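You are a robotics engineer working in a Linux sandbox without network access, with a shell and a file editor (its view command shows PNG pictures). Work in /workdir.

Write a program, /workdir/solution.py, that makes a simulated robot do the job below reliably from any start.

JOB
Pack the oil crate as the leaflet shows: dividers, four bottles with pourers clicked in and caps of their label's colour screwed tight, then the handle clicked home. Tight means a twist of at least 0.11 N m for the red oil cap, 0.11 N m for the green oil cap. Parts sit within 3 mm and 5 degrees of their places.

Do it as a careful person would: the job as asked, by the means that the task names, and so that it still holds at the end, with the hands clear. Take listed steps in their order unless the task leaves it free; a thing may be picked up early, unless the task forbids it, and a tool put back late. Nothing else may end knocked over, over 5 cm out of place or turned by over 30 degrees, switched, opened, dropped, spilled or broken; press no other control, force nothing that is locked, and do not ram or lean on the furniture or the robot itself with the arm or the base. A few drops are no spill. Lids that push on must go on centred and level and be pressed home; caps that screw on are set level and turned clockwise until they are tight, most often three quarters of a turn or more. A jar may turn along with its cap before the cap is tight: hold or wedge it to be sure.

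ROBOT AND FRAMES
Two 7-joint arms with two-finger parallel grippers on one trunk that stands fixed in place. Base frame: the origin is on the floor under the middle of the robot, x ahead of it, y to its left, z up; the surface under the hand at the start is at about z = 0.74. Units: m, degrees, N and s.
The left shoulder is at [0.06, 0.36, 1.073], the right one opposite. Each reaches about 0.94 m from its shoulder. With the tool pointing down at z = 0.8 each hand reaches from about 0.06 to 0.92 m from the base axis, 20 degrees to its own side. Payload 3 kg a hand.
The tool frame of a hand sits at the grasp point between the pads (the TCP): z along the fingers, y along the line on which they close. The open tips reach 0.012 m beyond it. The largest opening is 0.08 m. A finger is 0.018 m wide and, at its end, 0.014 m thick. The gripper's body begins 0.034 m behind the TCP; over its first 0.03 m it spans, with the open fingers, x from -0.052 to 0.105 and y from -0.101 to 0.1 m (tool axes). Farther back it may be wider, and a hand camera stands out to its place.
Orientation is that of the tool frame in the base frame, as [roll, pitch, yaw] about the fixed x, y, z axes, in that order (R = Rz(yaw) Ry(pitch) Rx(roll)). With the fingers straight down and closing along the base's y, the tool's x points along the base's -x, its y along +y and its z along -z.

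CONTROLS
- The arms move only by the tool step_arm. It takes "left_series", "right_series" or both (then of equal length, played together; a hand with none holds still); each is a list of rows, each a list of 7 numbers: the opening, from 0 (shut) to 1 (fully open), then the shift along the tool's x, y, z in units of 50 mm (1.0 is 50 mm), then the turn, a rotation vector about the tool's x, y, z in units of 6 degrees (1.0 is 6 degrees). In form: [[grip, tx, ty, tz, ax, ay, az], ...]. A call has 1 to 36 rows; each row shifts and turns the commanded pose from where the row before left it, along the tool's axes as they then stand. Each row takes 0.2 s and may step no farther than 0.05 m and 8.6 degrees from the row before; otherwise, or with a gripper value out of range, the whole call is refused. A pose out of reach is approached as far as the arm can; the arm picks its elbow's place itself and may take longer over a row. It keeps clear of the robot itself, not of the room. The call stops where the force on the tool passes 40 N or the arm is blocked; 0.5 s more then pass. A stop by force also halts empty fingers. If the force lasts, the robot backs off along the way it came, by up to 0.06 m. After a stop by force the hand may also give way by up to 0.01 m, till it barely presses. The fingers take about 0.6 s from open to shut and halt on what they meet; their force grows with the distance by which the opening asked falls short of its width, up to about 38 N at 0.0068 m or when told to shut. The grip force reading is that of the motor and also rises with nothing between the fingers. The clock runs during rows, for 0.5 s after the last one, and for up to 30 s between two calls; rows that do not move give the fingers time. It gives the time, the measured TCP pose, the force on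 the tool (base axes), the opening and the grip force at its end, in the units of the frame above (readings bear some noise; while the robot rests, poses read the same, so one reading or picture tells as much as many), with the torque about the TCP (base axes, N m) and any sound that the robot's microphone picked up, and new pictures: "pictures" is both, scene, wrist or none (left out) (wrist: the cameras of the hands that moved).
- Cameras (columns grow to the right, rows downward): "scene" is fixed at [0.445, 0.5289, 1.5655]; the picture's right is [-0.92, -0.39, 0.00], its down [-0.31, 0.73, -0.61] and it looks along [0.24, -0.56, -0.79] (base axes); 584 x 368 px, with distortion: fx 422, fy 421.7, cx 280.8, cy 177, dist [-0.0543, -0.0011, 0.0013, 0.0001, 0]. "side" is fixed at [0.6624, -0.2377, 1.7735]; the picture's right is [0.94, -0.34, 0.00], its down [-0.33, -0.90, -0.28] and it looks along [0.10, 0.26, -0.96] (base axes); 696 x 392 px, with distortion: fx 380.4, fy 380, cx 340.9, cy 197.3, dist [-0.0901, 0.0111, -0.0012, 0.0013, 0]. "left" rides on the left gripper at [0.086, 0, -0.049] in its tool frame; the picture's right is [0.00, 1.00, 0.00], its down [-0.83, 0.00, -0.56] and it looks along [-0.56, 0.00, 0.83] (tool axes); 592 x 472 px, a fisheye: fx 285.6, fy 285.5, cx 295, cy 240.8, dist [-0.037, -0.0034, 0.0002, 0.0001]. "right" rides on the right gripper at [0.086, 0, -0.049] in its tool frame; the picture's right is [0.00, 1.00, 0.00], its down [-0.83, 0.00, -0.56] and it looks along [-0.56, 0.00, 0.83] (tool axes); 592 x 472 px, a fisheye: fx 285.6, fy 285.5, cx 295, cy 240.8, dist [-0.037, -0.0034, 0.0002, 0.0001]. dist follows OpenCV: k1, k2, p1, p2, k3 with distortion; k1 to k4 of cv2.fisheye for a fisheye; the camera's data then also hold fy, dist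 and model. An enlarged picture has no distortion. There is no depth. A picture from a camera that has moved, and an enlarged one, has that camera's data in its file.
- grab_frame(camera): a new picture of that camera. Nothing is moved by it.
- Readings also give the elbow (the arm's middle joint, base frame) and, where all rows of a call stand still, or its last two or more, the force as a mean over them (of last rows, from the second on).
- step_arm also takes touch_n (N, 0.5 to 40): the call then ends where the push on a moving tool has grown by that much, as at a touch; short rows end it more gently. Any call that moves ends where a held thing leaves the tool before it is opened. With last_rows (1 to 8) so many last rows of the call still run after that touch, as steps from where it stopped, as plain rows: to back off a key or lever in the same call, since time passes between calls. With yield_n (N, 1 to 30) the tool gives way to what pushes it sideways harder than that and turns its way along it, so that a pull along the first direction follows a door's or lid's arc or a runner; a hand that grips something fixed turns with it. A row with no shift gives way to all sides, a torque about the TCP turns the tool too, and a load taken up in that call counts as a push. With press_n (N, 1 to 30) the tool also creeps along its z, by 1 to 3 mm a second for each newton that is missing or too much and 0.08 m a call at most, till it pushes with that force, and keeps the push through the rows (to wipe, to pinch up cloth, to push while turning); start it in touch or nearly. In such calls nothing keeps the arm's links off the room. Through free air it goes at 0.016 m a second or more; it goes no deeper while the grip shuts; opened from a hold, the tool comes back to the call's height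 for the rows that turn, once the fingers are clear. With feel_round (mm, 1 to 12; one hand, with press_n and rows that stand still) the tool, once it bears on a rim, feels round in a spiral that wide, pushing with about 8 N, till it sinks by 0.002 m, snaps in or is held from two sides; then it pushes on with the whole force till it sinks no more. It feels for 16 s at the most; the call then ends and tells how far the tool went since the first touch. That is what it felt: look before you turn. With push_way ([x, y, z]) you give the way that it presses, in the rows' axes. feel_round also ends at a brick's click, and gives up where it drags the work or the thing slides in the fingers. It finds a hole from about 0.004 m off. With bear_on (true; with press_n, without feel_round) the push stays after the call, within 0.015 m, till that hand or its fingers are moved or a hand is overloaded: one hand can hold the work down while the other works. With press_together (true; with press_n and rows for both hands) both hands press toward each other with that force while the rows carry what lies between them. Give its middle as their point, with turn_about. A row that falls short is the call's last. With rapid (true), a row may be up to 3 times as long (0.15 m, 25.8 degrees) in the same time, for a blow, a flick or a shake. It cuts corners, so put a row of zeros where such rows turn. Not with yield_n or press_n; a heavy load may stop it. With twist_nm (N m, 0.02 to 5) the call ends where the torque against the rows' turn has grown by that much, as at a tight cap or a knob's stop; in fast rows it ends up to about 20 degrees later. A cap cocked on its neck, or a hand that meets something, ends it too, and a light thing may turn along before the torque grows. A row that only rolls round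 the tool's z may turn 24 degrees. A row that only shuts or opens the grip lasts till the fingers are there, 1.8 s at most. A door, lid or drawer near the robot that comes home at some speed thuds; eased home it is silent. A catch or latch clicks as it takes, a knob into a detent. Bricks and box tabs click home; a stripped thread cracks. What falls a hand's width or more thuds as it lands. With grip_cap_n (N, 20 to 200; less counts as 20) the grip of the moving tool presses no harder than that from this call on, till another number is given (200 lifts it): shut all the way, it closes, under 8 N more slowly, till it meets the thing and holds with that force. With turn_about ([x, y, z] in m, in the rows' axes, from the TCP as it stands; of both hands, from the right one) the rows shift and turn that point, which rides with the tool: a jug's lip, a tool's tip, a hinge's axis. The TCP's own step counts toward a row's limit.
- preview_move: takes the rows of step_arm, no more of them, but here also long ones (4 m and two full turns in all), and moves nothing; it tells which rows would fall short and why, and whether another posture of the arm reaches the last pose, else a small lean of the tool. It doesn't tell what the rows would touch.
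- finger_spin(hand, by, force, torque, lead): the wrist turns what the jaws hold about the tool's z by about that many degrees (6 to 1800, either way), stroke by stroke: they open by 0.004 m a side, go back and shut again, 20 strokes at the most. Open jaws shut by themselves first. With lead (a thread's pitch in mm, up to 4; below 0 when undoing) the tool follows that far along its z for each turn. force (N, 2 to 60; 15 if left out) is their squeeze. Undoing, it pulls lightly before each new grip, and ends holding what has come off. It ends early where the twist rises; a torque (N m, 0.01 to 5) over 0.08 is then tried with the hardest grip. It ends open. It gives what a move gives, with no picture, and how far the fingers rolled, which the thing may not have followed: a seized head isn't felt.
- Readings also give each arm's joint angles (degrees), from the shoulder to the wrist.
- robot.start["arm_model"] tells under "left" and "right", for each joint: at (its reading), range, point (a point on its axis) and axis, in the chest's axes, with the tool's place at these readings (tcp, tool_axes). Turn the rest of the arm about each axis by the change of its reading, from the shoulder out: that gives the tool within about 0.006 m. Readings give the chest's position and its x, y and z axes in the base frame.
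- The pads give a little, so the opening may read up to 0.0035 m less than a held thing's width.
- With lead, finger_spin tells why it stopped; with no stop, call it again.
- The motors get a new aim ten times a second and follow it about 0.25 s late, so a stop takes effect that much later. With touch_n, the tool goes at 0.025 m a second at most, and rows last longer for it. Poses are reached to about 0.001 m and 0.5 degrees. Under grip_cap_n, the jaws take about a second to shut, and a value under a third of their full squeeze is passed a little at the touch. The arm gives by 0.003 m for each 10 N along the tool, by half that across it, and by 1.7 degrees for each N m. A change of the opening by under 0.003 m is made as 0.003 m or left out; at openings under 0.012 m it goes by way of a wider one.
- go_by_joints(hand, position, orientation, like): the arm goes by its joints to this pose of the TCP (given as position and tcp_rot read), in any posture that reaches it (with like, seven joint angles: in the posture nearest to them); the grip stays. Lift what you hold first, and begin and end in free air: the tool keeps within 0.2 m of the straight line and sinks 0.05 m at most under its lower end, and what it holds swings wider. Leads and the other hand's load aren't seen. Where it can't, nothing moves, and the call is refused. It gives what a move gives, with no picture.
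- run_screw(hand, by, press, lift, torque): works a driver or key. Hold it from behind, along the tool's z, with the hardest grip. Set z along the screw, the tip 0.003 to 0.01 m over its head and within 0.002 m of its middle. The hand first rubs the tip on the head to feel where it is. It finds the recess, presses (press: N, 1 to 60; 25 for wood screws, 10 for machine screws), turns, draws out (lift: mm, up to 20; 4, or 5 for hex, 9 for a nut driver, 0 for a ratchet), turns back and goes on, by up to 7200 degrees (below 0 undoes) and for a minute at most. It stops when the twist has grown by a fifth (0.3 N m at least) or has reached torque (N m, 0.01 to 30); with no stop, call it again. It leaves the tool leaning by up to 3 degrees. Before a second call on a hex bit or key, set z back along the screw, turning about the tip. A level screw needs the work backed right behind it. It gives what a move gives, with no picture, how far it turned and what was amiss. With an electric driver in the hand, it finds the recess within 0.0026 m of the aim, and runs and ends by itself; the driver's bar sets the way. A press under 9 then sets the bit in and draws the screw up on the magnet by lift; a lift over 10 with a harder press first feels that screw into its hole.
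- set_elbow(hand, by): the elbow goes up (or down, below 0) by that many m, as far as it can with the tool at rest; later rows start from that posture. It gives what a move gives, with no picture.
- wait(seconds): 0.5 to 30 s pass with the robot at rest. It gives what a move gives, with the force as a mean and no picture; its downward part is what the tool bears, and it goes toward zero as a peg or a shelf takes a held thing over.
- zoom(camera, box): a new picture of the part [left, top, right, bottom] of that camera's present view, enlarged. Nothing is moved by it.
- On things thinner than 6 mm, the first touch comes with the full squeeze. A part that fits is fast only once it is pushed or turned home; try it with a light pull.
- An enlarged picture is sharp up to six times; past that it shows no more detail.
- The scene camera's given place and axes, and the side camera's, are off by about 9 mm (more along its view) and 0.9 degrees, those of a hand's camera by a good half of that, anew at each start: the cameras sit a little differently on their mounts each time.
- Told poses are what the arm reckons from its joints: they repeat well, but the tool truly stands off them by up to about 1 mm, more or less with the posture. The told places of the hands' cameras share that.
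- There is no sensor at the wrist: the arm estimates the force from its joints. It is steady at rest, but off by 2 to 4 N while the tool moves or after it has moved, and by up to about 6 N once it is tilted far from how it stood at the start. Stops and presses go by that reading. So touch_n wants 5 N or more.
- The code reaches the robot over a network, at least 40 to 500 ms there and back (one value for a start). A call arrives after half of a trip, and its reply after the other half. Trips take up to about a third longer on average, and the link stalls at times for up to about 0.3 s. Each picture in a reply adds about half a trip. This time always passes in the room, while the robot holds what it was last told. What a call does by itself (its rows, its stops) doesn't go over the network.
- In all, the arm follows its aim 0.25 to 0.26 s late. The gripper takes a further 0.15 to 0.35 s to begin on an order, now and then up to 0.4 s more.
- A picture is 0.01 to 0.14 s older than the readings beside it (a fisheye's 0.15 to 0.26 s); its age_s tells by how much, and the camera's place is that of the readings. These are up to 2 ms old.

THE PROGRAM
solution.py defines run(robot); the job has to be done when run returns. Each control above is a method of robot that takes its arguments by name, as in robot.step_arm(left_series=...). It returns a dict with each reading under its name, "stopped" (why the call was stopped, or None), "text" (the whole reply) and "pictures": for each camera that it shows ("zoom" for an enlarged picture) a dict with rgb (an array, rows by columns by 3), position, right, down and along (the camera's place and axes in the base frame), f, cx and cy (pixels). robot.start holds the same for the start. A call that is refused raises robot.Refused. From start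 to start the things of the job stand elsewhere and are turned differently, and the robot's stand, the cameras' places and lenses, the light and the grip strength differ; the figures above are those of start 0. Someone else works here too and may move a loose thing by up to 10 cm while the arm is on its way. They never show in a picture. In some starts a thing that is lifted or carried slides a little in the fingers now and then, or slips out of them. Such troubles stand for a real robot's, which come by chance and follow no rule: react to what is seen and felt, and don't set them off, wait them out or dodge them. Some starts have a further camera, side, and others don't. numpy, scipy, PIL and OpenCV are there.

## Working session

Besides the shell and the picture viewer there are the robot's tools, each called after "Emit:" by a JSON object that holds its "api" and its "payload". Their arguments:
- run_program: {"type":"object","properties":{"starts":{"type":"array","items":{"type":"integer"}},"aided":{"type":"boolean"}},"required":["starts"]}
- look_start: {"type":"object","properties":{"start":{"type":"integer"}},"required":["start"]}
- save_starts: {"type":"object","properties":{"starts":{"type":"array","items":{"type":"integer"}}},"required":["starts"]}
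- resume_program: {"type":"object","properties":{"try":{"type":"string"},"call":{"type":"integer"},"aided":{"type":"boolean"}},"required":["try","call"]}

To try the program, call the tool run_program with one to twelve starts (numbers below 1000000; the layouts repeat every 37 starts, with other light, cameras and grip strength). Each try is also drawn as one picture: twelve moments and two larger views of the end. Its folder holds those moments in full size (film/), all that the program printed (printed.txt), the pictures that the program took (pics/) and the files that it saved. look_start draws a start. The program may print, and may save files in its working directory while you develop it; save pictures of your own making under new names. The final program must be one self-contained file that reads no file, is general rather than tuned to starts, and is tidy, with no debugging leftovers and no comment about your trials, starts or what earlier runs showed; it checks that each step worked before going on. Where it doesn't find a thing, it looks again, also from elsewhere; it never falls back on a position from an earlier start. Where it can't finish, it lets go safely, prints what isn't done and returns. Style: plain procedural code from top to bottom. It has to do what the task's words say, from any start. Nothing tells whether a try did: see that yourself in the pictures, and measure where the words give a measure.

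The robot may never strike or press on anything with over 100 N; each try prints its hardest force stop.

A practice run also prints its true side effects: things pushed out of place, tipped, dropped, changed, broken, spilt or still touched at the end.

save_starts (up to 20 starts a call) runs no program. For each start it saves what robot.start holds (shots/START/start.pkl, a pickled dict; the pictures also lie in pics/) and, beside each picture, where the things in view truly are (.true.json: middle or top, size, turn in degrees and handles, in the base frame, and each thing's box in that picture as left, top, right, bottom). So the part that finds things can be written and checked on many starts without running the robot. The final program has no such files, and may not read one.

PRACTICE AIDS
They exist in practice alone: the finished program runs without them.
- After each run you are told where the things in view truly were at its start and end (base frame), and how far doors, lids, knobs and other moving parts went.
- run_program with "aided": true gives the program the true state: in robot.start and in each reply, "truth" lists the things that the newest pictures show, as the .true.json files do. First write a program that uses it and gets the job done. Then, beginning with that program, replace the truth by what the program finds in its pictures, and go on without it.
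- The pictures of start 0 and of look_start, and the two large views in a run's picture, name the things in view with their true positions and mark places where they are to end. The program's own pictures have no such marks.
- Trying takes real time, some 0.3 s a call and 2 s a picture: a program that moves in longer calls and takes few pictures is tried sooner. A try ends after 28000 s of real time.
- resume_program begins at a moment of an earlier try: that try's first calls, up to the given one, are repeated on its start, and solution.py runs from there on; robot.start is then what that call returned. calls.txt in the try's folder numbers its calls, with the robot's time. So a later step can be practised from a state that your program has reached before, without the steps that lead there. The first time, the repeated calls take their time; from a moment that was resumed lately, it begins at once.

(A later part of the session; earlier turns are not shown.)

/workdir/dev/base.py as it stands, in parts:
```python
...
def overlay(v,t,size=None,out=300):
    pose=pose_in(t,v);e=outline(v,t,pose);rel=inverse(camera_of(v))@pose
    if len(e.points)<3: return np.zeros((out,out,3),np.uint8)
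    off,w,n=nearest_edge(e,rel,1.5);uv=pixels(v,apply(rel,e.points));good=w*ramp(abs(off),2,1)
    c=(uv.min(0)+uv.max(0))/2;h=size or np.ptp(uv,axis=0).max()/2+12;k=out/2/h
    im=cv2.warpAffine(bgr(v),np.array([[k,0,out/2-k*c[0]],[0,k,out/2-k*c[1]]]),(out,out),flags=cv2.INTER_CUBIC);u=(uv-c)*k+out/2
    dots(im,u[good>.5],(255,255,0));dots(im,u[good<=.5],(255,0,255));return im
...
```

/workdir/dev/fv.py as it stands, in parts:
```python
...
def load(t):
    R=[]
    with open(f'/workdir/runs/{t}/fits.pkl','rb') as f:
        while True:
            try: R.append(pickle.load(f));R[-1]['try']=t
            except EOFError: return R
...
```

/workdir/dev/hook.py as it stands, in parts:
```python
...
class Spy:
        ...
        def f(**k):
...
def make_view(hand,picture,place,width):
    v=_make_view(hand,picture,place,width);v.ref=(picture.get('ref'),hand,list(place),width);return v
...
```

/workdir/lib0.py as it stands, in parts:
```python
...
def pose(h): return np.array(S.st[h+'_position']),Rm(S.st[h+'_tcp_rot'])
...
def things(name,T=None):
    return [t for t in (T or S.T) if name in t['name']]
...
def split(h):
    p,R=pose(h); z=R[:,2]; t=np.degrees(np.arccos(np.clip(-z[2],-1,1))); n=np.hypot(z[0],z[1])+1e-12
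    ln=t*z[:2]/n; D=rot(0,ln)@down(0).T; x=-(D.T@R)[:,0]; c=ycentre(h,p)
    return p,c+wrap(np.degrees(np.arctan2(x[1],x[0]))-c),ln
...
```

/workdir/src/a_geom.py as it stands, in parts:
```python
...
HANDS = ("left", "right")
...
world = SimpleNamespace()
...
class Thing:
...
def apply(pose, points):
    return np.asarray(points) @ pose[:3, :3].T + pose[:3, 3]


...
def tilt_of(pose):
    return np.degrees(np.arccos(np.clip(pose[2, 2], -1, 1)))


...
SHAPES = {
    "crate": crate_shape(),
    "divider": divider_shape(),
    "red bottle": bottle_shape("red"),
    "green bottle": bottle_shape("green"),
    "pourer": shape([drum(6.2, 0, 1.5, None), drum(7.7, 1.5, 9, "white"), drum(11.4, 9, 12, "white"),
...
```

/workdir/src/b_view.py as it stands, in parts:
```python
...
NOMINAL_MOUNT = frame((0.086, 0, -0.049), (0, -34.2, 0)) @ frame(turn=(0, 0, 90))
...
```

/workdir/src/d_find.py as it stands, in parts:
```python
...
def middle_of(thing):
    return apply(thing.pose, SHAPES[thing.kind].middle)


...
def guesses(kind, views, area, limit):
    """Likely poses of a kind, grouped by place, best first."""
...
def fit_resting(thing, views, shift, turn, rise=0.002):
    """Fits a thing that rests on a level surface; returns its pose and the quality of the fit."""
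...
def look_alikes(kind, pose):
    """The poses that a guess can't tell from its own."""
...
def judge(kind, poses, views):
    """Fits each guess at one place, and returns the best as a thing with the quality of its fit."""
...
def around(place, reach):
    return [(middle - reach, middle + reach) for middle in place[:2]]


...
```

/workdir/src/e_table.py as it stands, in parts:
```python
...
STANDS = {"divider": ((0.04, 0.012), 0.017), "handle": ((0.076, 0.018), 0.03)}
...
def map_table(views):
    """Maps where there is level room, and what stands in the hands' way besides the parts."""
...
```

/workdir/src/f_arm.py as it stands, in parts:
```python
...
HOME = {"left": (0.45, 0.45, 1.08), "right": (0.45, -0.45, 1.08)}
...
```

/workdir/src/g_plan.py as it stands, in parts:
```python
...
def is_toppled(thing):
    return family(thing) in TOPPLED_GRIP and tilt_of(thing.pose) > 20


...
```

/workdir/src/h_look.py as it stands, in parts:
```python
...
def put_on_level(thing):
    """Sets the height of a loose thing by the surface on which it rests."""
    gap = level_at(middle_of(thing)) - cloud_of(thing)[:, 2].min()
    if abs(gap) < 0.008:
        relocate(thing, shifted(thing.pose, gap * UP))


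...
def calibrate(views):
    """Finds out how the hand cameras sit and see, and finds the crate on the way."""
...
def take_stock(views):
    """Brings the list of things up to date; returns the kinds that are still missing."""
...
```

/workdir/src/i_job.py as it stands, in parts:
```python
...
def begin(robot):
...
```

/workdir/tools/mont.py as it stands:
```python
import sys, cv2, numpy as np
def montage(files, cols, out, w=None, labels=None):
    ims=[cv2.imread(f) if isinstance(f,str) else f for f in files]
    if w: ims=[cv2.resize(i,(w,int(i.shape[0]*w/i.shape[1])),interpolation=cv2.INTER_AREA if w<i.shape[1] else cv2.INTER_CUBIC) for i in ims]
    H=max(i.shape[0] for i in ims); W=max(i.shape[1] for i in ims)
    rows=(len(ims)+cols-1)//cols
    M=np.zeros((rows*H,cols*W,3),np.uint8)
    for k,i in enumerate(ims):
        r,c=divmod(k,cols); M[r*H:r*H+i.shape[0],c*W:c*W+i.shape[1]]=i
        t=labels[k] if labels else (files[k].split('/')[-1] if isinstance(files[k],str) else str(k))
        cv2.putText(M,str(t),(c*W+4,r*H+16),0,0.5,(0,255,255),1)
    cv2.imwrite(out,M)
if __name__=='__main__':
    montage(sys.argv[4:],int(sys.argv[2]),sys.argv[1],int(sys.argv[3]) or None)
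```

```bash
cd /workdir && cat dev/hook.py dev/fv.py tools/sm.py tools/ed.py; ls dev runs | head -150
```

```text
# ======== dev hook ========
import pickle,copy,time,traceback,base64
np.set_printoptions(linewidth=220,suppress=True,precision=2)
DEV=SimpleNamespace(n=0,truth={},fits=[],stop=globals().get('STOP_STAGE',9),last=None,t0=time.process_time(),aided=False,events=[])
KINDS={'oil gift crate':'crate','slotted divider':'divider','sesame oil bottle':'red bottle','perilla oil bottle':'green bottle','oil pourer':'pourer','red oil cap':'red cap','green oil cap':'green cap','crate handle':'handle'}
def log(*a):
    with open('log.txt','a') as f: print('%d %.0fs'%(DEV.n,world.reading.get('clock',0)),*a,file=f)
def extra(r): return [l[:110] for l in r['text'].split('\n') if not l.startswith(('clock','left_','right_','chest','left joints','right joints','left ','right '))]
def nearest_truth(kind,p):
    c=[t for t in (DEV.last or []) if KINDS.get(t['name'])==kind]
    return min(c,key=lambda t:np.linalg.norm(t['centre']-p)) if c else None
def err(thing):
    t=nearest_truth(thing.kind,middle_of(thing))
    if not t: return ''
    return 'err %s yaw %.1f tilt %.1f/%s'%(((middle_of(thing)-t['centre'])*1e3).round(1),0 if is_round(thing) else wrap(yaw_of(thing.pose)-t['yaw'],180),tilt_of(thing.pose),t['tilt'])
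class Spy:
    def __init__(s,r): s.r=r;s.start=r.start;s.Refused=r.Refused
    def __getattr__(s,name):
        def f(**k):
            r=getattr(s.r,name)(**k);DEV.n+=1
            if r.get('pictures'):
                for c,p in r['pictures'].items(): p['ref']=(int(p['rgb'][::7,::7].astype(int).sum()),c)
                if 'truth' in r and name!='zoom': DEV.last=r['truth']
            DEV.text=r.get('text','')
            if name!='preview_move':
                h='left' if 'left_series' in k or k.get('hand')=='left' else 'right'
                e=extra(r);o={a:b for a,b in k.items() if 'series' not in a and a not in('pictures','camera','box')}
                if (e or o) and h+'_position' in r: world.reading['clock']=r['clock'];log('   ',h[0],name if name!='step_arm' else '',o,r[h+'_position'],r[h+'_tcp_rot'],'F',r[h+'_wrist_force'],'w',r[h+'_gripper_width'],[x.replace('the force on the tool changed by as much as was asked','TOUCH').split('; the commanded')[0] for x in e])
            return r
        return f
_make_view=make_view
def make_view(hand,picture,place,width):
    v=_make_view(hand,picture,place,width);v.ref=(picture.get('ref'),hand,list(place),width);return v
def snapshot(): return copy.deepcopy({k:(v if k!='things' else v) for k,v in vars(world).items() if k not in('robot','reading')})
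def plain(o,memo):
    if id(o) in memo: return memo[id(o)]
    if isinstance(o,(Thing,SimpleNamespace)):
        n=memo[id(o)]=SimpleNamespace();n.__dict__.update({k:plain(v,memo) for k,v in vars(o).items()});n.is_thing=isinstance(o,Thing);return n
    if isinstance(o,list): return [plain(x,memo) for x in o]
    if isinstance(o,dict): return {k:plain(v,memo) for k,v in o.items()}
    return o.copy() if isinstance(o,(np.ndarray,set)) else o
def unplain(o,memo):
    if id(o) in memo: return memo[id(o)]
    if isinstance(o,SimpleNamespace):
        n=memo[id(o)]=Thing(None,None) if o.is_thing else SimpleNamespace();n.__dict__.update({k:unplain(v,memo) for k,v in vars(o).items() if k!='is_thing'});return n
    if isinstance(o,list): return [unplain(x,memo) for x in o]
    if isinstance(o,dict): return {k:unplain(v,memo) for k,v in o.items()}
    return o
def state(light=False): return plain({k:v for k,v in vars(world).items() if k not in(('robot','reading','room','fixtures') if light else ('robot','reading'))},{})
_fit_pose=fit_pose
def fit_pose(thing,views,ranges,spreads,pivot=None):
    r=_fit_pose(thing,views,ranges,spreads,pivot);DEV.q=r[1:]
    if thing in world.things and len(views)<=2:
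        with open('fits.pkl','ab') as f: pickle.dump(dict(n=DEV.n,world=state(True),i=world.things.index(thing),views=[v.ref for v in views],args=(ranges,spreads,pivot),result=r,truth=DEV.last),f)
    return r
_locate=locate
def locate(thing,views,*a,**k):
    p=thing.pose.copy();DEV.q=(0,0);ok=_locate(thing,views,*a,**k)
    if len(views)<=2 or not ok: log('  locate',thing.kind,ok,'q %.2f n %d'%DEV.q,'moved',((thing.pose[:3,3]-p[:3,3])*1e3).round(1),err(thing))
    return ok
_measure_grip=measure_grip
def measure_grip(thing,views):
    g=thing.grip.copy();ok=_measure_grip(thing,views);c=thing.grip@inverse(g)
    log('  grip',thing.kind,ok,'q %.2f n %d'%DEV.q,'change',(c[:3,3]*1e3).round(1),turn_of(c).round(1),err(thing));return ok
_take=take
def take(plan):
    y,l=angles_of(plan.hand,plan.pick);y2,l2=angles_of(plan.hand,plan.put)
    log('TAKE',plan.hand,plan.thing.kind,plan.pick[:3,3].round(3).tolist(),'yaw %.0f lean %.0f'%(y,np.linalg.norm(l)),'->',getattr(plan,'seat',None) and 'seat' or 'table',plan.put[:3,3].round(3).tolist(),'yaw %.0f lean %.0f cost %.1f'%(y2,np.linalg.norm(l2),plan.cost))
    _take(plan);log('  width',width_of(plan.hand))
_ease=ease_in
def ease_in(hand,goal,entry,within):
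    DEV.w=[];ok=_ease(hand,goal,entry,within);log('  EASE',held_by(hand).kind,ok,'h %.1f'%(height_over(hand,goal)*1e3),'wiggles',DEV.w);return ok
_home=is_home
def is_home(hand,seat):
    ok=_home(hand,seat);c=nearest_truth('crate',middle_of(world.crate));log('  HOME',seat.kind,ok,((middle_of(seat.part)-apply(seat_pose(seat),SHAPES[seat.kind].middle))*1e3).round(1),c and (c['centre'][:2],c['yaw']));return ok
_wiggle=wiggle
def wiggle(hand):
    z=tool_of(hand)[2,3];_wiggle(hand);DEV.w.append('%.4f>%.1f'%(z,(z-tool_of(hand)[2,3])*1e3))
_inspect=inspect
def inspect(thing):
    _inspect(thing);t=world.things[-1];log('INSPECT',t.kind,middle_of(t).round(3).tolist(),'q %.2f'%DEV.q[0],err(t))
_can=can_reach
def can_reach(hand,*g):
    r=_can(hand,*g)
    if not r: log('  cannot reach',DEV.text[:200])
    return r
_stock=take_stock
def take_stock(views):
    m=_stock(views);log('STOCK missing',m,[(t.kind,middle_of(t).round(3).tolist(),round(tilt_of(t.pose))) for t in world.things if not t.seat and (5<tilt_of(t.pose)<175 or abs(cloud_of(t)[:,2].min()-level_at(middle_of(t)))>.002)]);return m
_Tinit=Trouble.__init__
def _ti(s,m): _Tinit(s,m);log('TROUBLE',m)
Trouble.__init__=_ti
class Stop(BaseException): pass
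_work_on=work_on
def work_on(seats):
    pickle.dump(state(),open('state%04d.pkl'%DEV.n,'wb'));log('STATE stage',seats[0].stage,'cpu %.0f'%(time.process_time()-DEV.t0))
    if seats[0].stage>=DEV.stop: raise Stop()
    _work_on(seats)
_begin=begin
def begin(robot):
    _begin(robot)
    if globals().get('RESUME'):
        DEV.n=RESUME[0];vars(world).update(unplain(pickle.loads(base64.b64decode(RESUME[1])),{}))
        for x in world.seats: x.done=getattr(x,'done',bool(x.part))
        real=look_over_table;g=globals()
        def once(): g['look_over_table']=real
        if not globals().get('RELOOK'): g['look_over_table']=once
def verdict(robot):
    T={}
    for c in ('scene','side','left','right'):
        try: r=robot.grab_frame(camera=c)
        except Exception: continue
        for t in r.get('truth',[]): T[t['name'],tuple(t['centre'])]=t
    T=list(T.values());C=[t for t in T if t['name']=='oil gift crate']
    if not C: return
    back=inverse(upright(*C[0]['centre'][:2],.74,C[0]['yaw']));out=[]
    Z={'divider':36,'bottle':72,'pourer':138.5,'cap':139,'handle':116}
    for t in T:
        k=KINDS.get(t['name'],t['name']);f=k.split()[-1]
        if f not in Z: continue
        p=apply(back,t['centre'])*1e3;e=np.r_[abs(p[:2])-(27.25 if f in('bottle','pourer','cap') else 0),p[2]-Z[f]]
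        y=0 if f in('cap','pourer') else wrap(t['yaw']-C[0]['yaw'],90 if f=='divider' else 180)
        if abs(e).max()>2.4 or abs(y)>3.5 or 2.5<t['tilt']<177.5: out.append('%s %s y%.0f t%s'%(k,e.round(0),y,t['tilt']) if abs(e).max()<25 else k+' OUT')
    log('VERDICT',len(T),out);print('VERDICT',len(T),out if len(out)<5 else len(out))
_run=run
def run(robot):
    robot=Spy(robot);DEV.last=robot.start.get('truth')
    try: _run(robot)
    except Stop: pass
    except Exception: log(traceback.format_exc());print(traceback.format_exc()[-600:])
    if 'truth' in robot.start: verdict(robot)
"""replay of logged fits: load(try) -> records; setup(rec) -> thing, views"""
from base import *
import json,base
def load(t):
    R=[]
    with open(f'/workdir/runs/{t}/fits.pkl','rb') as f:
        while True:
            try: R.append(pickle.load(f));R[-1]['try']=t
            except EOFError: return R
def unplain(o,memo):
    if id(o) in memo: return memo[id(o)]
    if isinstance(o,SimpleNamespace):
        n=memo[id(o)]=Thing(None,None) if o.is_thing else SimpleNamespace();n.__dict__.update({k:unplain(v,memo) for k,v in vars(o).items() if k!='is_thing'});return n
    if isinstance(o,list): return [unplain(x,memo) for x in o]
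    if isinstance(o,dict): return {k:unplain(v,memo) for k,v in o.items()}
    return o
INDEX={}
def picture(t,n,c):
    if (t,c) not in INDEX:
        INDEX[t,c]={int(cv2.imread(f)[::7,::7].astype(int).sum()):f[:-4] for f in glob.glob(f'/workdir/runs/{t}/pics/*_{c}.png')}
    b=INDEX[t,c].get(n) or f'/workdir/runs/{t}/pics/{n:03d}_{c}';p=json.load(open(b+'.json'));p['rgb']=cv2.imread(b+'.png')[...,::-1].copy();return p
def setup(r):
    vars(world).update(unplain(r['world'],{}));vs=[]
    for (n,c),h,place,w in r['views']:
        p=picture(r['try'],n,c);v=make_view(h,p,place,w);v.rgb=p['rgb'];vs.append(v)
    return world.things[r['i']],vs
def kind(r): return r['world']['things'][r['i']].kind
def held(r): return bool(r['world']['things'][r['i']].holder)
def apply_result(t,res):
    if t.holder: t.grip=res[0]
    else: t.pose=res[0]
def show(recs,out='a',cols=4,size=460,refit=False):
    ims=[];lab=[]
    for r in recs:
        t,vs=setup(r);res=fit_pose(t,vs,*r['args']) if refit else r['result'];apply_result(t,res)
        ims.append(overlay(vs[-1],t,None,size));lab.append('%s %d %s q%.2f'%(r['try'][-7:],r['n'],t.kind,res[1]))
    montage(ims,cols,f'/workdir/view/{out}.png',None,lab)
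if __name__=='__main__':
    recs=[]
    for a in sys.argv[1:]:
        t,ns=a.split(':');recs+=[r for r in load(t) if r['n'] in map(int,ns.split(','))]
    show(recs)
def load_state(t,n):
    vars(world).update(unplain(pickle.load(open(f'/workdir/runs/{t}/state{n:04d}.pkl','rb')),{}))
    world.reading={h+k:v for h in HANDS for k,v in (('_position',world.aim[h][:3,3]),('_tcp_rot',Rotation.from_matrix(world.aim[h][:3,:3]).as_euler('xyz',degrees=True)),('_gripper_width',world.opening[h]))}
"""sm.py RUN: one-glance summary of the tries of a run"""
import sys,glob,re
for d in sorted(glob.glob('/workdir/runs/%s_*'%sys.argv[1])):
    try: L=open(d+'/log.txt').read().split('\n')
    except OSError: continue
    out=[]
    for l in L:
        m=re.match(r'(\d+) (\d+)s\s+(.*)',l)
        if not m:
            if 'Error' in l: out.append(l[:150])
            continue
        n,t,x=m.groups()
        if x.startswith(('TROUBLE','VERDICT','cannot')): out.append(n+' '+x[:150])
        elif x.startswith('EASE') and ('False' in x or not x.endswith('[]')): out.append(n+' '+x[:70])
        elif x.startswith('HOME') and 'False' in x: out.append(n+' '+x[:60])
        elif x.startswith('STOCK') and not x.startswith('STOCK missing [] []'): out.append(n+' '+x[:130])
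        elif x.startswith('INSPECT'): out.append(n+' '+x[:100])
        elif x.startswith('grip'):
            c=re.search(r'change \[(.*?)\] \[(.*?)\]',x);a,b=[[abs(float(v)) for v in g.split()] for g in c.groups()]
            if max(a)>3.5 or max(b)>3: out.append(n+' '+x[:120])
        elif 'heard' in x and 'snap' not in x: out.append(n+' '+x[x.index('heard')-1:][:60])
    print(d.split('/')[-1],t+'s:',' | '.join(re.sub(r'\s+',' ',o) for o in out))
def sub(p,a,b):
    p='/workdir/src/'+[f for f in __import__('os').listdir('/workdir/src') if f.startswith(p)][0] if len(p)==1 else p
    s=open(p).read();assert s.count(a)==1,(p,a[:60],s.count(a));open(p,'w').write(s.replace(a,b))
dev:
base.py
cal0.py
cal1.py
cal2.py
cal3.py
cal4.py
cal5.py
col0.py
col1.py
e0.py
fing.pkl
fv.py
hook.py
mounts.pkl
mounts2.pkl
ms.pkl
plan_map.py
t1.py
t10.py
t11.py
t2.py
t3.py
t4.py
t5.py
t6.py
t7.py
t8.py
t9.py
x1.py
x2.py
x3.py
x4.py
x5.py

runs:
003_start0
004_start0
005_start0
005_start5
006_start31
007_start31
008_start5
009_start20
010_start20
011_start20
012_start20
013_start20
014_start0
014_start1
014_start10
014_start11
014_start12
014_start2
014_start3
014_start4
014_start6
014_start7
014_start8
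014_start9
015_start0
015_start1
015_start12
015_start2
015_start3
015_start9
016_start0
017_start0
017_start20
017_start31
017_start4
018_start4
019_start4
020_start4
021_start4
022_start4
023_start4
024_start18
024_start20
024_start31
024_start4
025_start18
025_start20
025_start31
025_start4
026_start4
027_start4
028_start18
028_start31
028_start5
028_start6
```

```bash
cd /workdir && cat dev/base.py dev/t2.py; ls runs/028_start18 runs/028_start18/pics | head -80; cat runs/028_start18/log.txt | cut -c1-220 | head -40
```

```text
import sys,pickle,time,glob
sys.path.insert(0,'/workdir/tools')
from mont import montage
for f in sorted(glob.glob('/workdir/src/[a-z]_*.py')): exec(compile(open(f).read(),f,'exec'))
np.set_printoptions(linewidth=200,suppress=True,precision=3)
SS=[0,1,2,3,4,6,7,8,9,10,11,12]
_mv=make_view
def make_view(h,p,*a):
    v=_mv(h,p,*a);v.rgb=p['rgb'];return v
def kind_of(t):
    n=t['name']
    if 'divider' in n: return 'divider'
    return {'oil gift crate':'crate','sesame oil bottle':'red bottle','perilla oil bottle':'green bottle','oil pourer':'pourer','red oil cap':'red cap','green oil cap':'green cap','crate handle':'handle'}[n]
def true_things(T):
    out={}
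    for t in T:
        k=kind_of(t);out[k,tuple(t['centre'])]=SimpleNamespace(kind=k,pose=upright(*t['centre'][:2],t['foot_top_z'][0],t['yaw']),tilt=t['tilt'],packed=False,centre=np.array(t['centre']),state='loose',holder=None)
        if k=='divider' and t['tilt']>170: o=out[k,tuple(t['centre'])];o.pose=o.pose@resting(k,(180,0,0))
    return list(out.values())
def survey_set(s):
    d=pickle.load(open(f'/workdir/runs/014_start{s}/survey.pkl','rb'))
    return [make_view(v[0],v[1],v[2],.08) for v in d['views']],true_things(d['truth'][-16:] if 0 else d['truth']),d
def bgr(v,g=.8): return (255*(v.rgb[...,::-1]/255.)**g).astype(np.uint8).copy()
def dots(im,uv,col=(255,0,255),r=14):
    for u in uv:
        if abs(u).max()<2000: cv2.circle(im,(int(u[0]*16),int(u[1]*16)),r,col,-1,cv2.LINE_AA,4)
    return im
def quick_setup(s,views):
    MS=pickle.load(open('/workdir/dev/ms.pkl','rb'));world.mount={};world.wood={}
    G=grid(np.arange(.58,.9,.01),np.arange(-.5,.45,.01),[.74])
    for h in HANDS:
        m=MS[s,h];M=frame(turn=np.degrees(m[3:]))@NOMINAL_MOUNT;M[:3,3]=NOMINAL_MOUNT[:3,3]+m[:3];world.mount[h]=M
        c=np.vstack([sample(v.image,project(v,G))[in_picture(v,project(v,G))&~behind_hand(v,G)] for v in views if v.hand==h]);k=(c[:,0]>4.65)&(c[:,2]>.12)&(c[:,2]<.5)&(c[:,1]>0)&(c[:,1]<.3);world.wood[h]=np.median(c[k],0)

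def calib(views,T=None):
    world.mount={h:NOMINAL_MOUNT.copy() for h in HANDS};world.wood={h:np.zeros(3,np.float32) for h in HANDS};world.things=[];q=[]
    for h in HANDS:
        vs=[v for v in views if v.hand==h];q.append(calibrate_on_fingers(h,vs));measure_wood(h,vs)
    return q
def overlay(v,t,size=None,out=300):
    pose=pose_in(t,v);e=outline(v,t,pose);rel=inverse(camera_of(v))@pose
    if len(e.points)<3: return np.zeros((out,out,3),np.uint8)
    off,w,n=nearest_edge(e,rel,1.5);uv=pixels(v,apply(rel,e.points));good=w*ramp(abs(off),2,1)
    c=(uv.min(0)+uv.max(0))/2;h=size or np.ptp(uv,axis=0).max()/2+12;k=out/2/h
    im=cv2.warpAffine(bgr(v),np.array([[k,0,out/2-k*c[0]],[0,k,out/2-k*c[1]]]),(out,out),flags=cv2.INTER_CUBIC);u=(uv-c)*k+out/2
    dots(im,u[good>.5],(255,255,0));dots(im,u[good<=.5],(255,0,255));return im
def full_calib(views):
    q=calib(views);c=[judge('crate',p,views) for p in guesses('crate',views,AREA,1)][0][0];world.crate=c;world.things=[c]
    for h in HANDS: calibrate_on_crate(h,[v for v in views if v.hand==h])
    c.pose,_=fit_resting(c,nearest_views(c,views,4),0,2)
from base import *
import base
def fresh():
    begin(SimpleNamespace(start={h+k:v for h in HANDS for k,v in (('_position',HOME[h]),('_tcp_rot',[180,0,180]),('_gripper_width',.08))}))
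for s in map(int,sys.argv[1:]):
    fresh();views,T,d=survey_set(s);t0=time.time()
    calibrate(views);m=take_stock(views);world.stands=[(t.pose.copy(),*STANDS[t.kind]) for t in world.things if t.kind in STANDS];map_table(views)
    out=[]
    for t in world.things:
        c=min([x for x in T if x.kind==t.kind],key=lambda x:np.linalg.norm(x.centre-middle_of(t)));e=(middle_of(t)-c.centre)*1e3
        if abs(e).max()>2 or abs(tilt_of(t.pose)-c.tilt)>4: out.append('%s %s t%.0f/%.0f'%(t.kind,e.round(1),tilt_of(t.pose),c.tilt))
    print(s,'%.0fs'%(time.time()-t0),'missing',m,out,flush=True)
runs/028_start18:
calls.txt
film
film.png
log.txt
pics
printed.txt
solution.py

runs/028_start18/pics:
000_left.json
000_left.png
000_right.json
000_right.png
000_scene.json
000_scene.png
000_side.json
000_side.png
003_left.json
003_left.png
003_right.json
003_right.png
005_left.json
005_left.png
005_right.json
005_right.png
006_left.json
006_left.png
006_right.json
006_right.png
008_left.json
008_left.png
008_right.json
008_right.png
009_left.json
009_left.png
009_right.json
009_right.png
013_left.json
013_left.png
014_zoom.json
014_zoom.png
016_left.json
016_left.png
018_zoom.json
018_zoom.png
022_left.json
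022_left.png
022_right.json
022_right.png
023_left.json
023_left.png
023_right.json
023_right.png
025_left.json
025_left.png
025_right.json
025_right.png
026_left.json
026_left.png
026_right.json
026_right.png
028_left.json
028_left.png
028_right.json
028_right.png
031_left.json
031_left.png
032_zoom.json
032_zoom.png
033_left.json
033_left.png
035_zoom.json
035_zoom.png
039_left.json
039_left.png
039_right.json
039_right.png
040_left.json
040_left.png
7 21s STOCK missing [] [('pourer', [0.622, 0.401, 0.751], 112)]
12 68s TROUBLE the pourer can't be made out
19 94s STOCK missing [] [('pourer', [0.622, 0.4, 0.751], 112)]
24 118s TROUBLE the pourer can't be made out
31 144s STOCK missing [] [('pourer', [0.622, 0.401, 0.751], 112)]
36 170s TROUBLE the pourer can't be made out
43 196s STOCK missing [] [('pourer', [0.622, 0.401, 0.751], 112)]
48 221s TROUBLE the pourer can't be made out
55 248s STOCK missing [] [('pourer', [0.622, 0.402, 0.751], 112)]
60 272s TROUBLE the pourer can't be made out
66 281s VERDICT 16 ['divider OUT', 'divider OUT', 'red bottle OUT', 'red bottle OUT', 'green bottle OUT', 'green bottle OUT', 'pourer OUT', 'red cap OUT', 'pourer OUT', 'red cap OUT', 'pourer OUT', 'green cap OUT', 'pour
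```

```bash
cd /workdir && cat > dev/pv.py <<'EOF'
"""views from the pictures of a try, and a fresh offline survey"""
from fv import *
def pic_view(t,name,hand=None,width=.08):
    b=f'/workdir/runs/{t}/pics/{name}';p=json.load(open(b+'.json'));p['rgb']=cv2.imread(b+'.png')[...,::-1].copy()
    axes=np.column_stack([p['right'],p['down'],p['along']]);R=axes@NOMINAL_MOUNT[:3,:3].T
    return make_view(hand or name.split('_')[1],p,np.array(p['position'])-R@NOMINAL_MOUNT[:3,3],width)
def fresh():
    begin(SimpleNamespace(start={h+k:v for h in HANDS for k,v in (('_position',HOME[h]),('_tcp_rot',[180,0,180]),('_gripper_width',.08))}))
def names(t): return sorted(f.split('/')[-1][:-4] for f in glob.glob(f'/workdir/runs/{t}/pics/*.png') if not f.split('/')[-1].startswith('000'))
def first_survey(t):
    fresh();views=[pic_view(t,n) for n in names(t)[:10]]
    calibrate(views);m=take_stock(views);world.stands=[(x.pose.copy(),*STANDS[x.kind]) for x in world.things if x.kind in STANDS];map_table(views);return views
EOF
cat > dev/t12.py <<'EOF'
from pv import *
for t in ('028_start18','028_start6'):
    first_survey(t);N=names(t)[10:14];print(N)
    hand=N[0].split('_')[1];vs=[pic_view(t,n,hand) for n in (N[1],N[3])]
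    th=[x for x in world.things if is_toppled(x)][0];print(th.pose,middle_of(th));place=middle_of(th)
    ims=[overlay(v,th,None,400) for v in vs]
    world.things.remove(th)
    for poses in guesses('pourer',vs,around(place,.065),4):
        print([(apply(p,SHAPES['pourer'].middle).round(3),round(tilt_of(p))) for p in poses])
        b,q=judge('pourer',poses,vs);print(q,b and (middle_of(b),tilt_of(b.pose)))
        if b and len(ims)<4: ims+=[overlay(v,b,None,400) for v in vs]
    montage(ims,4,f'/workdir/view/{t[-2:]}.png')
EOF
cd dev && python t12.py
```

```text
['013_left', '014_zoom', '016_left', '018_zoom']
[[ 0.059 -0.987 -0.147  0.624]
 [-0.37  -0.158  0.916  0.391]
 [-0.927  0.    -0.375  0.755]
 [ 0.     0.     0.     1.   ]] [0.622 0.401 0.751]
[(array([0.623, 0.4  , 0.755]), 0), (array([0.623, 0.402, 0.754]), 112), (array([0.623, 0.402, 0.755]), 70)]
0.29780758062710283 (array([0.621, 0.401, 0.753]), np.float64(112.0))
[(array([0.623, 0.4  , 0.755]), 0), (array([0.623, 0.4  , 0.754]), 112), (array([0.623, 0.4  , 0.755]), 70)]
0.2628458455463312 (array([0.624, 0.403, 0.753]), np.float64(112.0))
[(array([0.685, 0.336, 0.755]), 0), (array([0.683, 0.336, 0.754]), 112), (array([0.683, 0.336, 0.755]), 70)]
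-1 None
[(array([0.623, 0.404, 0.755]), 0), (array([0.623, 0.404, 0.754]), 112), (array([0.623, 0.404, 0.755]), 70)]
0.3001079483791219 (array([0.621, 0.401, 0.753]), np.float64(112.0))
['013_left', '014_zoom', '015_left', '017_zoom']
[[ 0.341 -0.085  0.936  0.525]
 [ 0.029  0.996  0.08  -0.022]
 [-0.94   0.     0.342  0.748]
 [ 0.     0.     0.     1.   ]] [ 0.536 -0.021  0.752]
[(array([ 0.537, -0.022,  0.755]), 0), (array([ 0.537, -0.02 ,  0.754]), 112), (array([ 0.537, -0.02 ,  0.755]), 70)]
0.5006963186616045 (array([ 0.535, -0.02 ,  0.753]), np.float64(112.0))
[(array([ 0.535, -0.022,  0.755]), 0), (array([ 0.535, -0.02 ,  0.754]), 112), (array([ 0.535, -0.02 ,  0.755]), 70)]
0.4532144071902473 (array([ 0.535, -0.021,  0.753]), np.float64(112.0))
[(array([ 0.539, -0.022,  0.755]), 0), (array([ 0.539, -0.022,  0.754]), 112), (array([ 0.539, -0.022,  0.755]), 70)]
0.4513478234200355 (array([ 0.535, -0.021,  0.753]), np.float64(112.0))
[(array([ 0.537, -0.022,  0.755]), 0), (array([ 0.537, -0.022,  0.754]), 112), (array([ 0.537, -0.022,  0.755]), 70)]
0.5123404370978628 (array([ 0.535, -0.02 ,  0.753]), np.float64(112.0))
```

View /workdir/view/18.png

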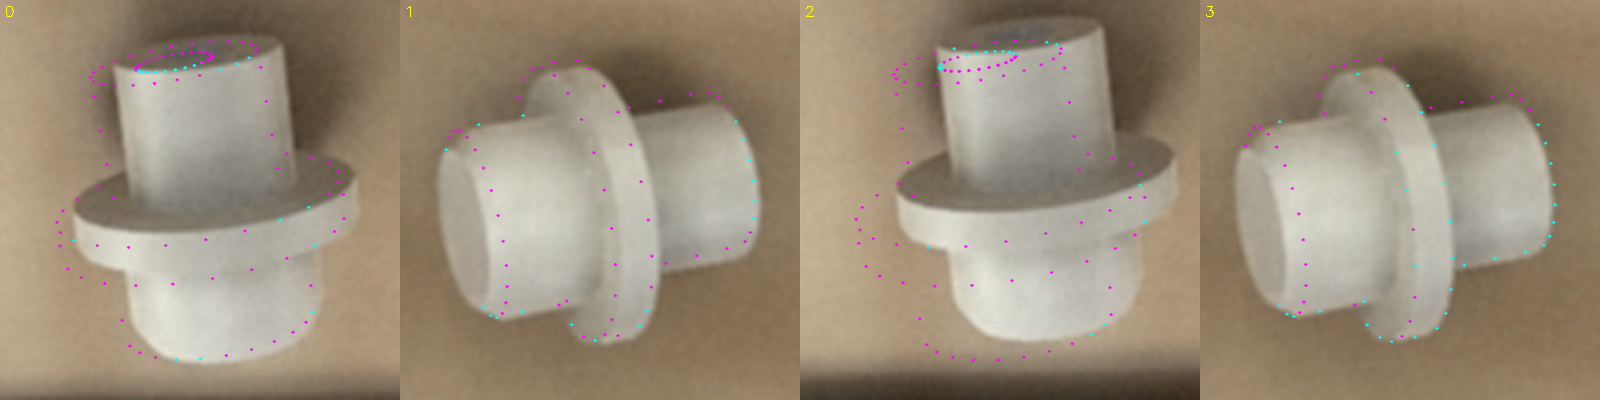

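View /workdir/view/t6.png

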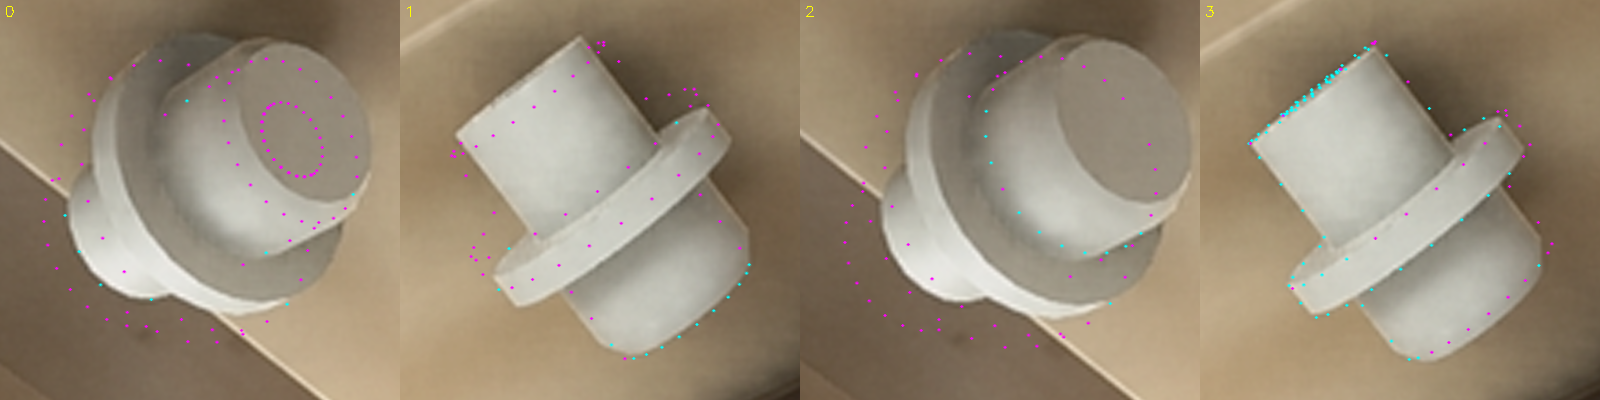

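```bash
cd /workdir && ls shots | tr '\n' ' '; python - <<'EOF'
import json,glob
for s in range(37):
    T={}
    for f in glob.glob(f'/workdir/shots/{s}/**/*.true.json',recursive=True):
        d=json.load(open(f))
        for t in (d if isinstance(d,list) else d.get('things',d)):
            T[t['name'],tuple(t['centre'])]=t
    for t in T.values():
        if 5<t['tilt']<175: print(s,t['name'],t['centre'],t['tilt'],t['yaw'],t['foot_top_z'])
EOF
cat > dev/t12.py <<'EOF'
from pv import *
for t in ('028_start18','028_start6'):
    first_survey(t);N=names(t)[10:14];print(N)
    hand=N[0].split('_')[1]
    th=[x for x in world.things if is_toppled(x)][0];place=middle_of(th);world.things.remove(th)
    ims=[]
    for idx in ((0,2),(1,3),(1,),(3,)):
        vs=[pic_view(t,N[i],hand) for i in idx]
        poses=next(guesses('pourer',vs,around(place,.065),4));res=[]
        for pose in [a for p in poses for a in look_alikes('pourer',p)]:
            x=Thing('pourer',pose);put_on_level(x)
            x.pose,q=fit_resting(x,vs,.008,25);res.append((q,x))
        print(idx,[('%.2f'%q,round(tilt_of(x.pose))) for q,x in res])
        b=max(res,key=lambda r:r[0])[1];print(middle_of(b))
        if len(idx)==2: ims+=[overlay(v,b,None,400) for v in vs]
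    montage(ims,4,f'/workdir/view/{t[-2:]}.png')
EOF
cd dev && python t12.py
```

```text
0 1 10 11 12 13 14 15 16 17 18 19 2 20 21 22 23 24 25 26 27 28 29 3 30 31 32 33 34 35 36 4 5 6 7 8 9 6 oil pourer [0.537, -0.022, 0.75] 112 -138.0 [0.733, 0.767]
10 oil pourer [0.531, 0.145, 0.75] 112 -95.0 [0.733, 0.767]
18 oil pourer [0.623, 0.4, 0.75] 112 12.0 [0.733, 0.767]
25 oil pourer [0.523, 0.017, 0.75] 112 -125.0 [0.733, 0.767]
27 oil pourer [0.637, 0.348, 0.75] 112 -1.0 [0.733, 0.767]
['013_left', '014_zoom', '016_left', '018_zoom']
(0, 2) [('0.30', 0), ('0.37', 180), ('0.66', 112), ('0.31', 112), ('0.34', 70), ('0.44', 70)]
[0.623 0.401 0.75 ]
(1, 3) [('0.18', 0), ('0.24', 180), ('0.48', 112), ('0.18', 112), ('0.20', 70), ('0.24', 70)]
[0.623 0.402 0.75 ]
(1,) [('0.22', 0), ('0.32', 180), ('0.40', 112), ('0.19', 112), ('0.27', 70), ('0.28', 70)]
[0.624 0.402 0.751]
(3,) [('0.30', 0), ('0.23', 180), ('0.59', 112), ('0.30', 112), ('0.32', 70), ('0.36', 70)]
[0.623 0.402 0.75 ]
['013_left', '014_zoom', '015_left', '017_zoom']
(0, 2) [('0.29', 0), ('0.20', 180), ('0.42', 112), ('0.70', 112), ('0.31', 70), ('0.24', 70)]
[ 0.537 -0.022  0.749]
(1, 3) [('0.25', 0), ('0.13', 180), ('0.26', 112), ('0.56', 112), ('0.23', 70), ('0.17', 70)]
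[ 0.536 -0.021  0.751]
(1,) [('0.22', 0), ('0.20', 180), ('0.26', 112), ('0.54', 112), ('0.23', 70), ('0.18', 70)]
[ 0.537 -0.021  0.75 ]
(3,) [('0.25', 0), ('0.20', 180), ('0.75', 112), ('0.26', 112), ('0.21', 70), ('0.27', 70)]
[ 0.536 -0.021  0.751]
```

```bash
cd /workdir && python tools/sm.py 028 | cut -c1-1500; grep -n "cap" runs/028_start31/log.txt | head -5; awk '/TAKE.*cap/{c++} c>=1 && c<=2' runs/028_start31/log.txt | cut -c1-230 | head -70; cat dev/t10.py
```

```text
028_start18 281s: 7 STOCK missing [] [('pourer', [0.622, 0.401, 0.751], 112)] | 12 TROUBLE the pourer can't be made out | 19 STOCK missing [] [('pourer', [0.622, 0.4, 0.751], 112)] | 24 TROUBLE the pourer can't be made out | 31 STOCK missing [] [('pourer', [0.622, 0.401, 0.751], 112)] | 36 TROUBLE the pourer can't be made out | 43 STOCK missing [] [('pourer', [0.622, 0.401, 0.751], 112)] | 48 TROUBLE the pourer can't be made out | 55 STOCK missing [] [('pourer', [0.622, 0.402, 0.751], 112)] | 60 TROUBLE the pourer can't be made out | 66 VERDICT 16 ['divider OUT', 'divider OUT', 'red bottle OUT', 'red bottle OUT', 'green bottle OUT', 'green bottle OUT', 'pourer OUT', 'red cap OUT', 'po
028_start31 1038s: 38 TROUBLE the crate isn't where it was | 164 grip pourer True q 0.70 n 152 change [-2.6 0.2 -0.7] [0.9 3.6 0. ] err [ 0.4 -0.3 0.2] yaw 0.0 tilt 3.8/2 | 353 VERDICT 15 []
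028_start5 1313s: 15 grip divider True q 0.53 n 254 change [-3.4 0. 7.3] [-0.3 -7.9 0.4] err [-0.1 1.1 7.7] yaw -0.6 tilt 8.2/8 | 17 grip divider True q 0.69 n 188 change [2.5 0.1 5. ] [-0. 2.6 0.1] err [-0.6 4. 4. ] yaw -1.1 tilt 2.4/1 | 21 EASE divider False h 58.6 wiggles ['0.8669>1.6'] | 28 EASE divider False h 58.3 wiggles ['0.8650>0.8'] | 35 EASE divider False h 58.2 wiggles ['0.8645>0.5'] | 42 EASE divider False h 59.0 wiggles ['0.8640>0.3'] | 45 grip divider True q 0.45 n 142 change [ 2.4 0. -4.8] [ 0.1 -5.6 -0. ] err [-3.7 15.7 11.1] yaw 0.2 tilt 5.7/14 | 52 EASE divider False h 55.5 wiggles ['0.8561>0.8'] | 56 grip divider True q 0.44 n 140 change [-5.2 -0. 6. ] [ 0.1 -3.5 -0.2] err [-4.5 18.4 8.2] yaw -0.4 tilt 3.7/27 | 67 EASE divider False h 47.9 wiggles ['0.8613>2.7', '0.8582>2.6', '0.8553 | 70 grip divider True q 0.63 n 218 change [-4.1 0. 1.4] [ 0. -13.2 0.1] err [-1.8 6.9 0.9] yaw 0.1 tilt 13.2/25 | 77 EASE divider False h 51.5 wiggles ['0.8613>0.8'] | 80 grip divider True q 0.81 n 226 change [ 0.9 -0. -1.3] [ 0.2 -13.2 0.1] err [ 0.5 -0.1 -0.9] yaw -0.0 tilt 12.9/13 | 83 TROUBLE the left arm doesn't reach its aim | 90 EASE divider False h 2.1 wiggles ['0.8070>-0.3'] | 113 EASE divider True h 0.4 wiggles ['0.8519>3.0'] | 305 TROUBLE the red cap isn't seen in its place | 326 TROUBLE the red cap isn't seen in its place | 382 EASE green cap False h 14.0 wiggles ['0.9039>0.9'] | 385 grip green cap True q 0.64 n 124 change [-0.2 -0. -0.1] [-0.5 5.8 -0. ] err [ 0.1
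028_start6 280s: 7 STOCK missing [] [('pourer', [0.535, -0.021, 0.752], 70)] | 12 TROUBLE the pourer can't be made out | 19 STOCK missing [] [('pourer', [0.535, -0.021, 0.752], 70)] | 24 TROUBLE the pourer can't be made out | 31 STOCK missing [] [('pourer', [0.535, -0.02, 0.752], 70)] | 36 TROUBLE the pourer can't be made out | 43 STOCK missing [] [('pourer', [0.535, -0.021, 0.752], 70)] | 48 TROUBLE the pourer can't be made out | 55 STOCK missing [] [('pourer', [0.535, -0.022, 0.752], 70)] | 60 TROUBLE the pourer can't be made out | 66 VERDICT 16 ['divider OUT', 'divider OUT', 'red bottle OUT', 'red bottle OUT', 'green bottle OUT', 'green bottle OUT', 'pourer OUT', 'red cap OUT', 'po
164:237 501s TAKE left red cap [0.6, 0.138, 0.772] yaw -90 lean 0 -> seat [0.62, -0.094, 0.892] yaw -52 lean 0 cost 0.2
165:239 506s   locate red cap True q 0.59 n 69 moved [-2.2 -1.4  0. ] err [-0.6 -0.7  0. ] yaw 0.0 tilt 0.0/0
168:245 516s   grip red cap True q 0.71 n 114 change [0.2 0.1 0.4] [-0.4  0.1  0. ] err [ 0.6 -0.4  0.2] yaw 0.0 tilt 0.4/0
172:250 523s   EASE red cap True h 8.8 wiggles []
177:259 620s   locate red cap True q 0.77 n 140 moved [0.1 1.  0.1] err [-0.5 -0.3  0.4] yaw 0.0 tilt 0.0/0
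237 501s TAKE left red cap [0.6, 0.138, 0.772] yaw -90 lean 0 -> seat [0.62, -0.094, 0.892] yaw -52 lean 0 cost 0.2
239 506s   locate red cap True q 0.59 n 69 moved [-2.2 -1.4  0. ] err [-0.6 -0.7  0. ] yaw 0.0 tilt 0.0/0
241 510s     l  {'touch_n': 8} [0.5972, 0.1367, 0.7728] [-179.7, 0.1, 90.1] F [1.6, -1.5, 1.0] w 0.0477 []
242 512s   width 0.031
245 516s   grip red cap True q 0.71 n 114 change [0.2 0.1 0.4] [-0.4  0.1  0. ] err [ 0.6 -0.4  0.2] yaw 0.0 tilt 0.4/0
245 516s   locate crate True q 0.82 n 201 moved [ 0.6  0.9 -0. ] err [-0.3  0.9 -0.1] yaw -0.3 tilt 0.0/0
245 516s   locate pourer True q 0.75 n 192 moved [ 0.1 -1.5 -0.2] err [ 0.4 -0.6  0.1] yaw 0.0 tilt 0.0/0
250 523s     l  {'touch_n': 6} [0.6201, -0.0953, 0.9007] [-179.5, 0.0, 127.5] F [1.1, -2.8, 1.7] w 0.031 ['stopped in row 3 (left hand): TOUCH']
250 523s   EASE red cap True h 8.8 wiggles []
251 524s     l  {'press_n': 5} [0.6203, -0.0949, 0.9004] [-179.4, 0.2, 98.7] F [1.6, -1.5, 3.0] w 0.031 []
252 590s     l finger_spin {'hand': 'left', 'by': 1500, 'force': 20, 'torque': 0.25, 'lead': 3} [0.6204, -0.0941, 0.8941] [179.9, 0.4, -40.9] F [1.3, -2.1, -0.1] w 0.0483 ['fingers rolled: 1040.0', 'strokes: 7']
253 613s     l finger_spin {'hand': 'left', 'by': 500, 'force': 20, 'torque': 0.25, 'lead': 3} [0.6201, -0.0941, 0.8942] [-180.0, -0.5, 114.8] F [0.2, -1.1, 0.8] w 0.0484 ['fingers rolled: 18.0', 'strokes: 2', 'stopped: the twist 
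259 620s   locate crate True q 0.79 n 214 moved [-0.  -0.6 -0.3] err [-0.4  0.2 -0.3] yaw -0.2 tilt 0.0/0
259 620s   locate red cap True q 0.77 n 140 moved [0.1 1.  0.1] err [-0.5 -0.3  0.4] yaw 0.0 tilt 0.0/0
259 620s   HOME red cap True [0.1 1.  0.1] ([0.65, -0.071], -97.0)
259 620s STATE stage 4 cpu 89
259 620s TAKE left green cap [0.607, 0.243, 0.772] yaw 0 lean 0 -> seat [0.681, -0.049, 0.89] yaw -52 lean 0 cost 0.8
261 625s   locate green cap True q 0.63 n 70 moved [-2.5 -0.9  0.2] err [-0.3 -0.4  0.2] yaw 0.0 tilt 0.0/0
263 629s     l  {'touch_n': 8} [0.6042, 0.2408, 0.7719] [-179.7, -0.1, -179.9] F [1.8, 0.4, 0.9] w 0.0481 []
264 630s   width 0.0304
267 635s   grip green cap True q 0.81 n 114 change [-0.6  0.1 -0.7] [-0.5 -0.3  0. ] err [-0.3 -0.5  0.4] yaw 0.0 tilt 0.5/0
267 635s   locate crate True q 0.71 n 242 moved [-0.1 -0.3 -0.2] err [-0.5 -0.1 -0.5] yaw -0.3 tilt 0.0/0
267 635s   locate pourer True q 0.75 n 202 moved [ 0.2 -0.3 -0.1] err [ 0.9 -1.7 -1.9] yaw 0.0 tilt 0.0/0
272 641s     l  {'touch_n': 6} [0.6801, -0.0491, 0.8998] [-179.3, -0.3, 128.5] F [1.0, 0.4, 0.2] w 0.0306 ['stopped in row 3 (left hand): TOUCH']
272 641s   EASE green cap True h 10.9 wiggles []
273 643s     l  {'press_n': 5} [0.6801, -0.049, 0.8995] [-179.3, 0.2, 99.3] F [0.7, -1.0, 5.8] w 0.0306 []
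274 709s     l finger_spin {'hand': 'left', 'by': 1500, 'force': 20, 'torque': 0.25, 'lead': 3} [0.6803, -0.0483, 0.8937] [-179.9, 1.1, -30.7] F [1.3, -0.2, -1.0] w 0.0477 ['fingers rolled: 1030.0', 'strokes: 7']
275 733s     l finger_spin {'hand': 'left', 'by': 500, 'force': 20, 'torque': 0.25, 'lead': 3} [0.6802, -0.0481, 0.8925] [179.3, -0.9, 178.4] F [2.6, -2.0, -0.4] w 0.0477 ['fingers rolled: 28.0', 'strokes: 2', 'stopped: the twist 
281 740s   locate crate True q 0.54 n 146 moved [-2.7  3.2  0.3] err [-1.2  0.1 -0.2] yaw -0.2 tilt 0.0/0
281 740s   locate green cap True q 0.80 n 140 moved [-0.8  2.   1.6] err [-0.6  0.2  0.5] yaw 0.0 tilt 0.0/0
281 740s   HOME green cap True [-0.8  2.   1.6] ([0.648, -0.068], -103.0)
281 740s STATE stage 4 cpu 92
from fv import *
TZ={'pourer':-.0005}
def true_of(r,t,P):
    m=apply(P,SHAPES[t.kind].middle);c=[x for x in r['truth'] if kind_of(x)==t.kind] if all('tray' not in x['name'] for x in r['truth']) else [x for x in r['truth'] if 'tray' not in x['name'] and kind_of(x)==t.kind]
    x=min(c,key=lambda x:np.linalg.norm(x['centre']-m));return m-x['centre'],x
if __name__=='__main__':
  out={}
  for tr in sys.argv[1:]:
    R=load(tr)
    for i,r in enumerate(R):
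        if held(r) and kind(r).split()[-1] in('cap','pourer'):
            same=[x for x in R if x['n']==r['n'] and not held(x) and kind(x)!='crate']
            if not same: continue
            t,vs=setup(r);g=fit_pose(t,vs,*r['args'])[0];T=vs[0].tool;e1,x=true_of(r,t,T@g)
            if x['tilt']>2: continue
            p,vs=setup(same[-1]);e2,_=true_of(same[-1],p,fit_pose(p,vs,*same[-1]['args'])[0]);e2[2]-=TZ.get(p.kind,0)
            out.setdefault(family(t),[]).append(np.r_[e1@T[:3,:3],e2@T[:3,:3],(e1-e2)@T[:3,:3]]*1e3)
  for k,v in out.items(): v=np.array(v);print(k,len(v),'\n mean',v.mean(0).round(2),'\n std',v.std(0).round(2),'\n',v[:,6].round(1))
```

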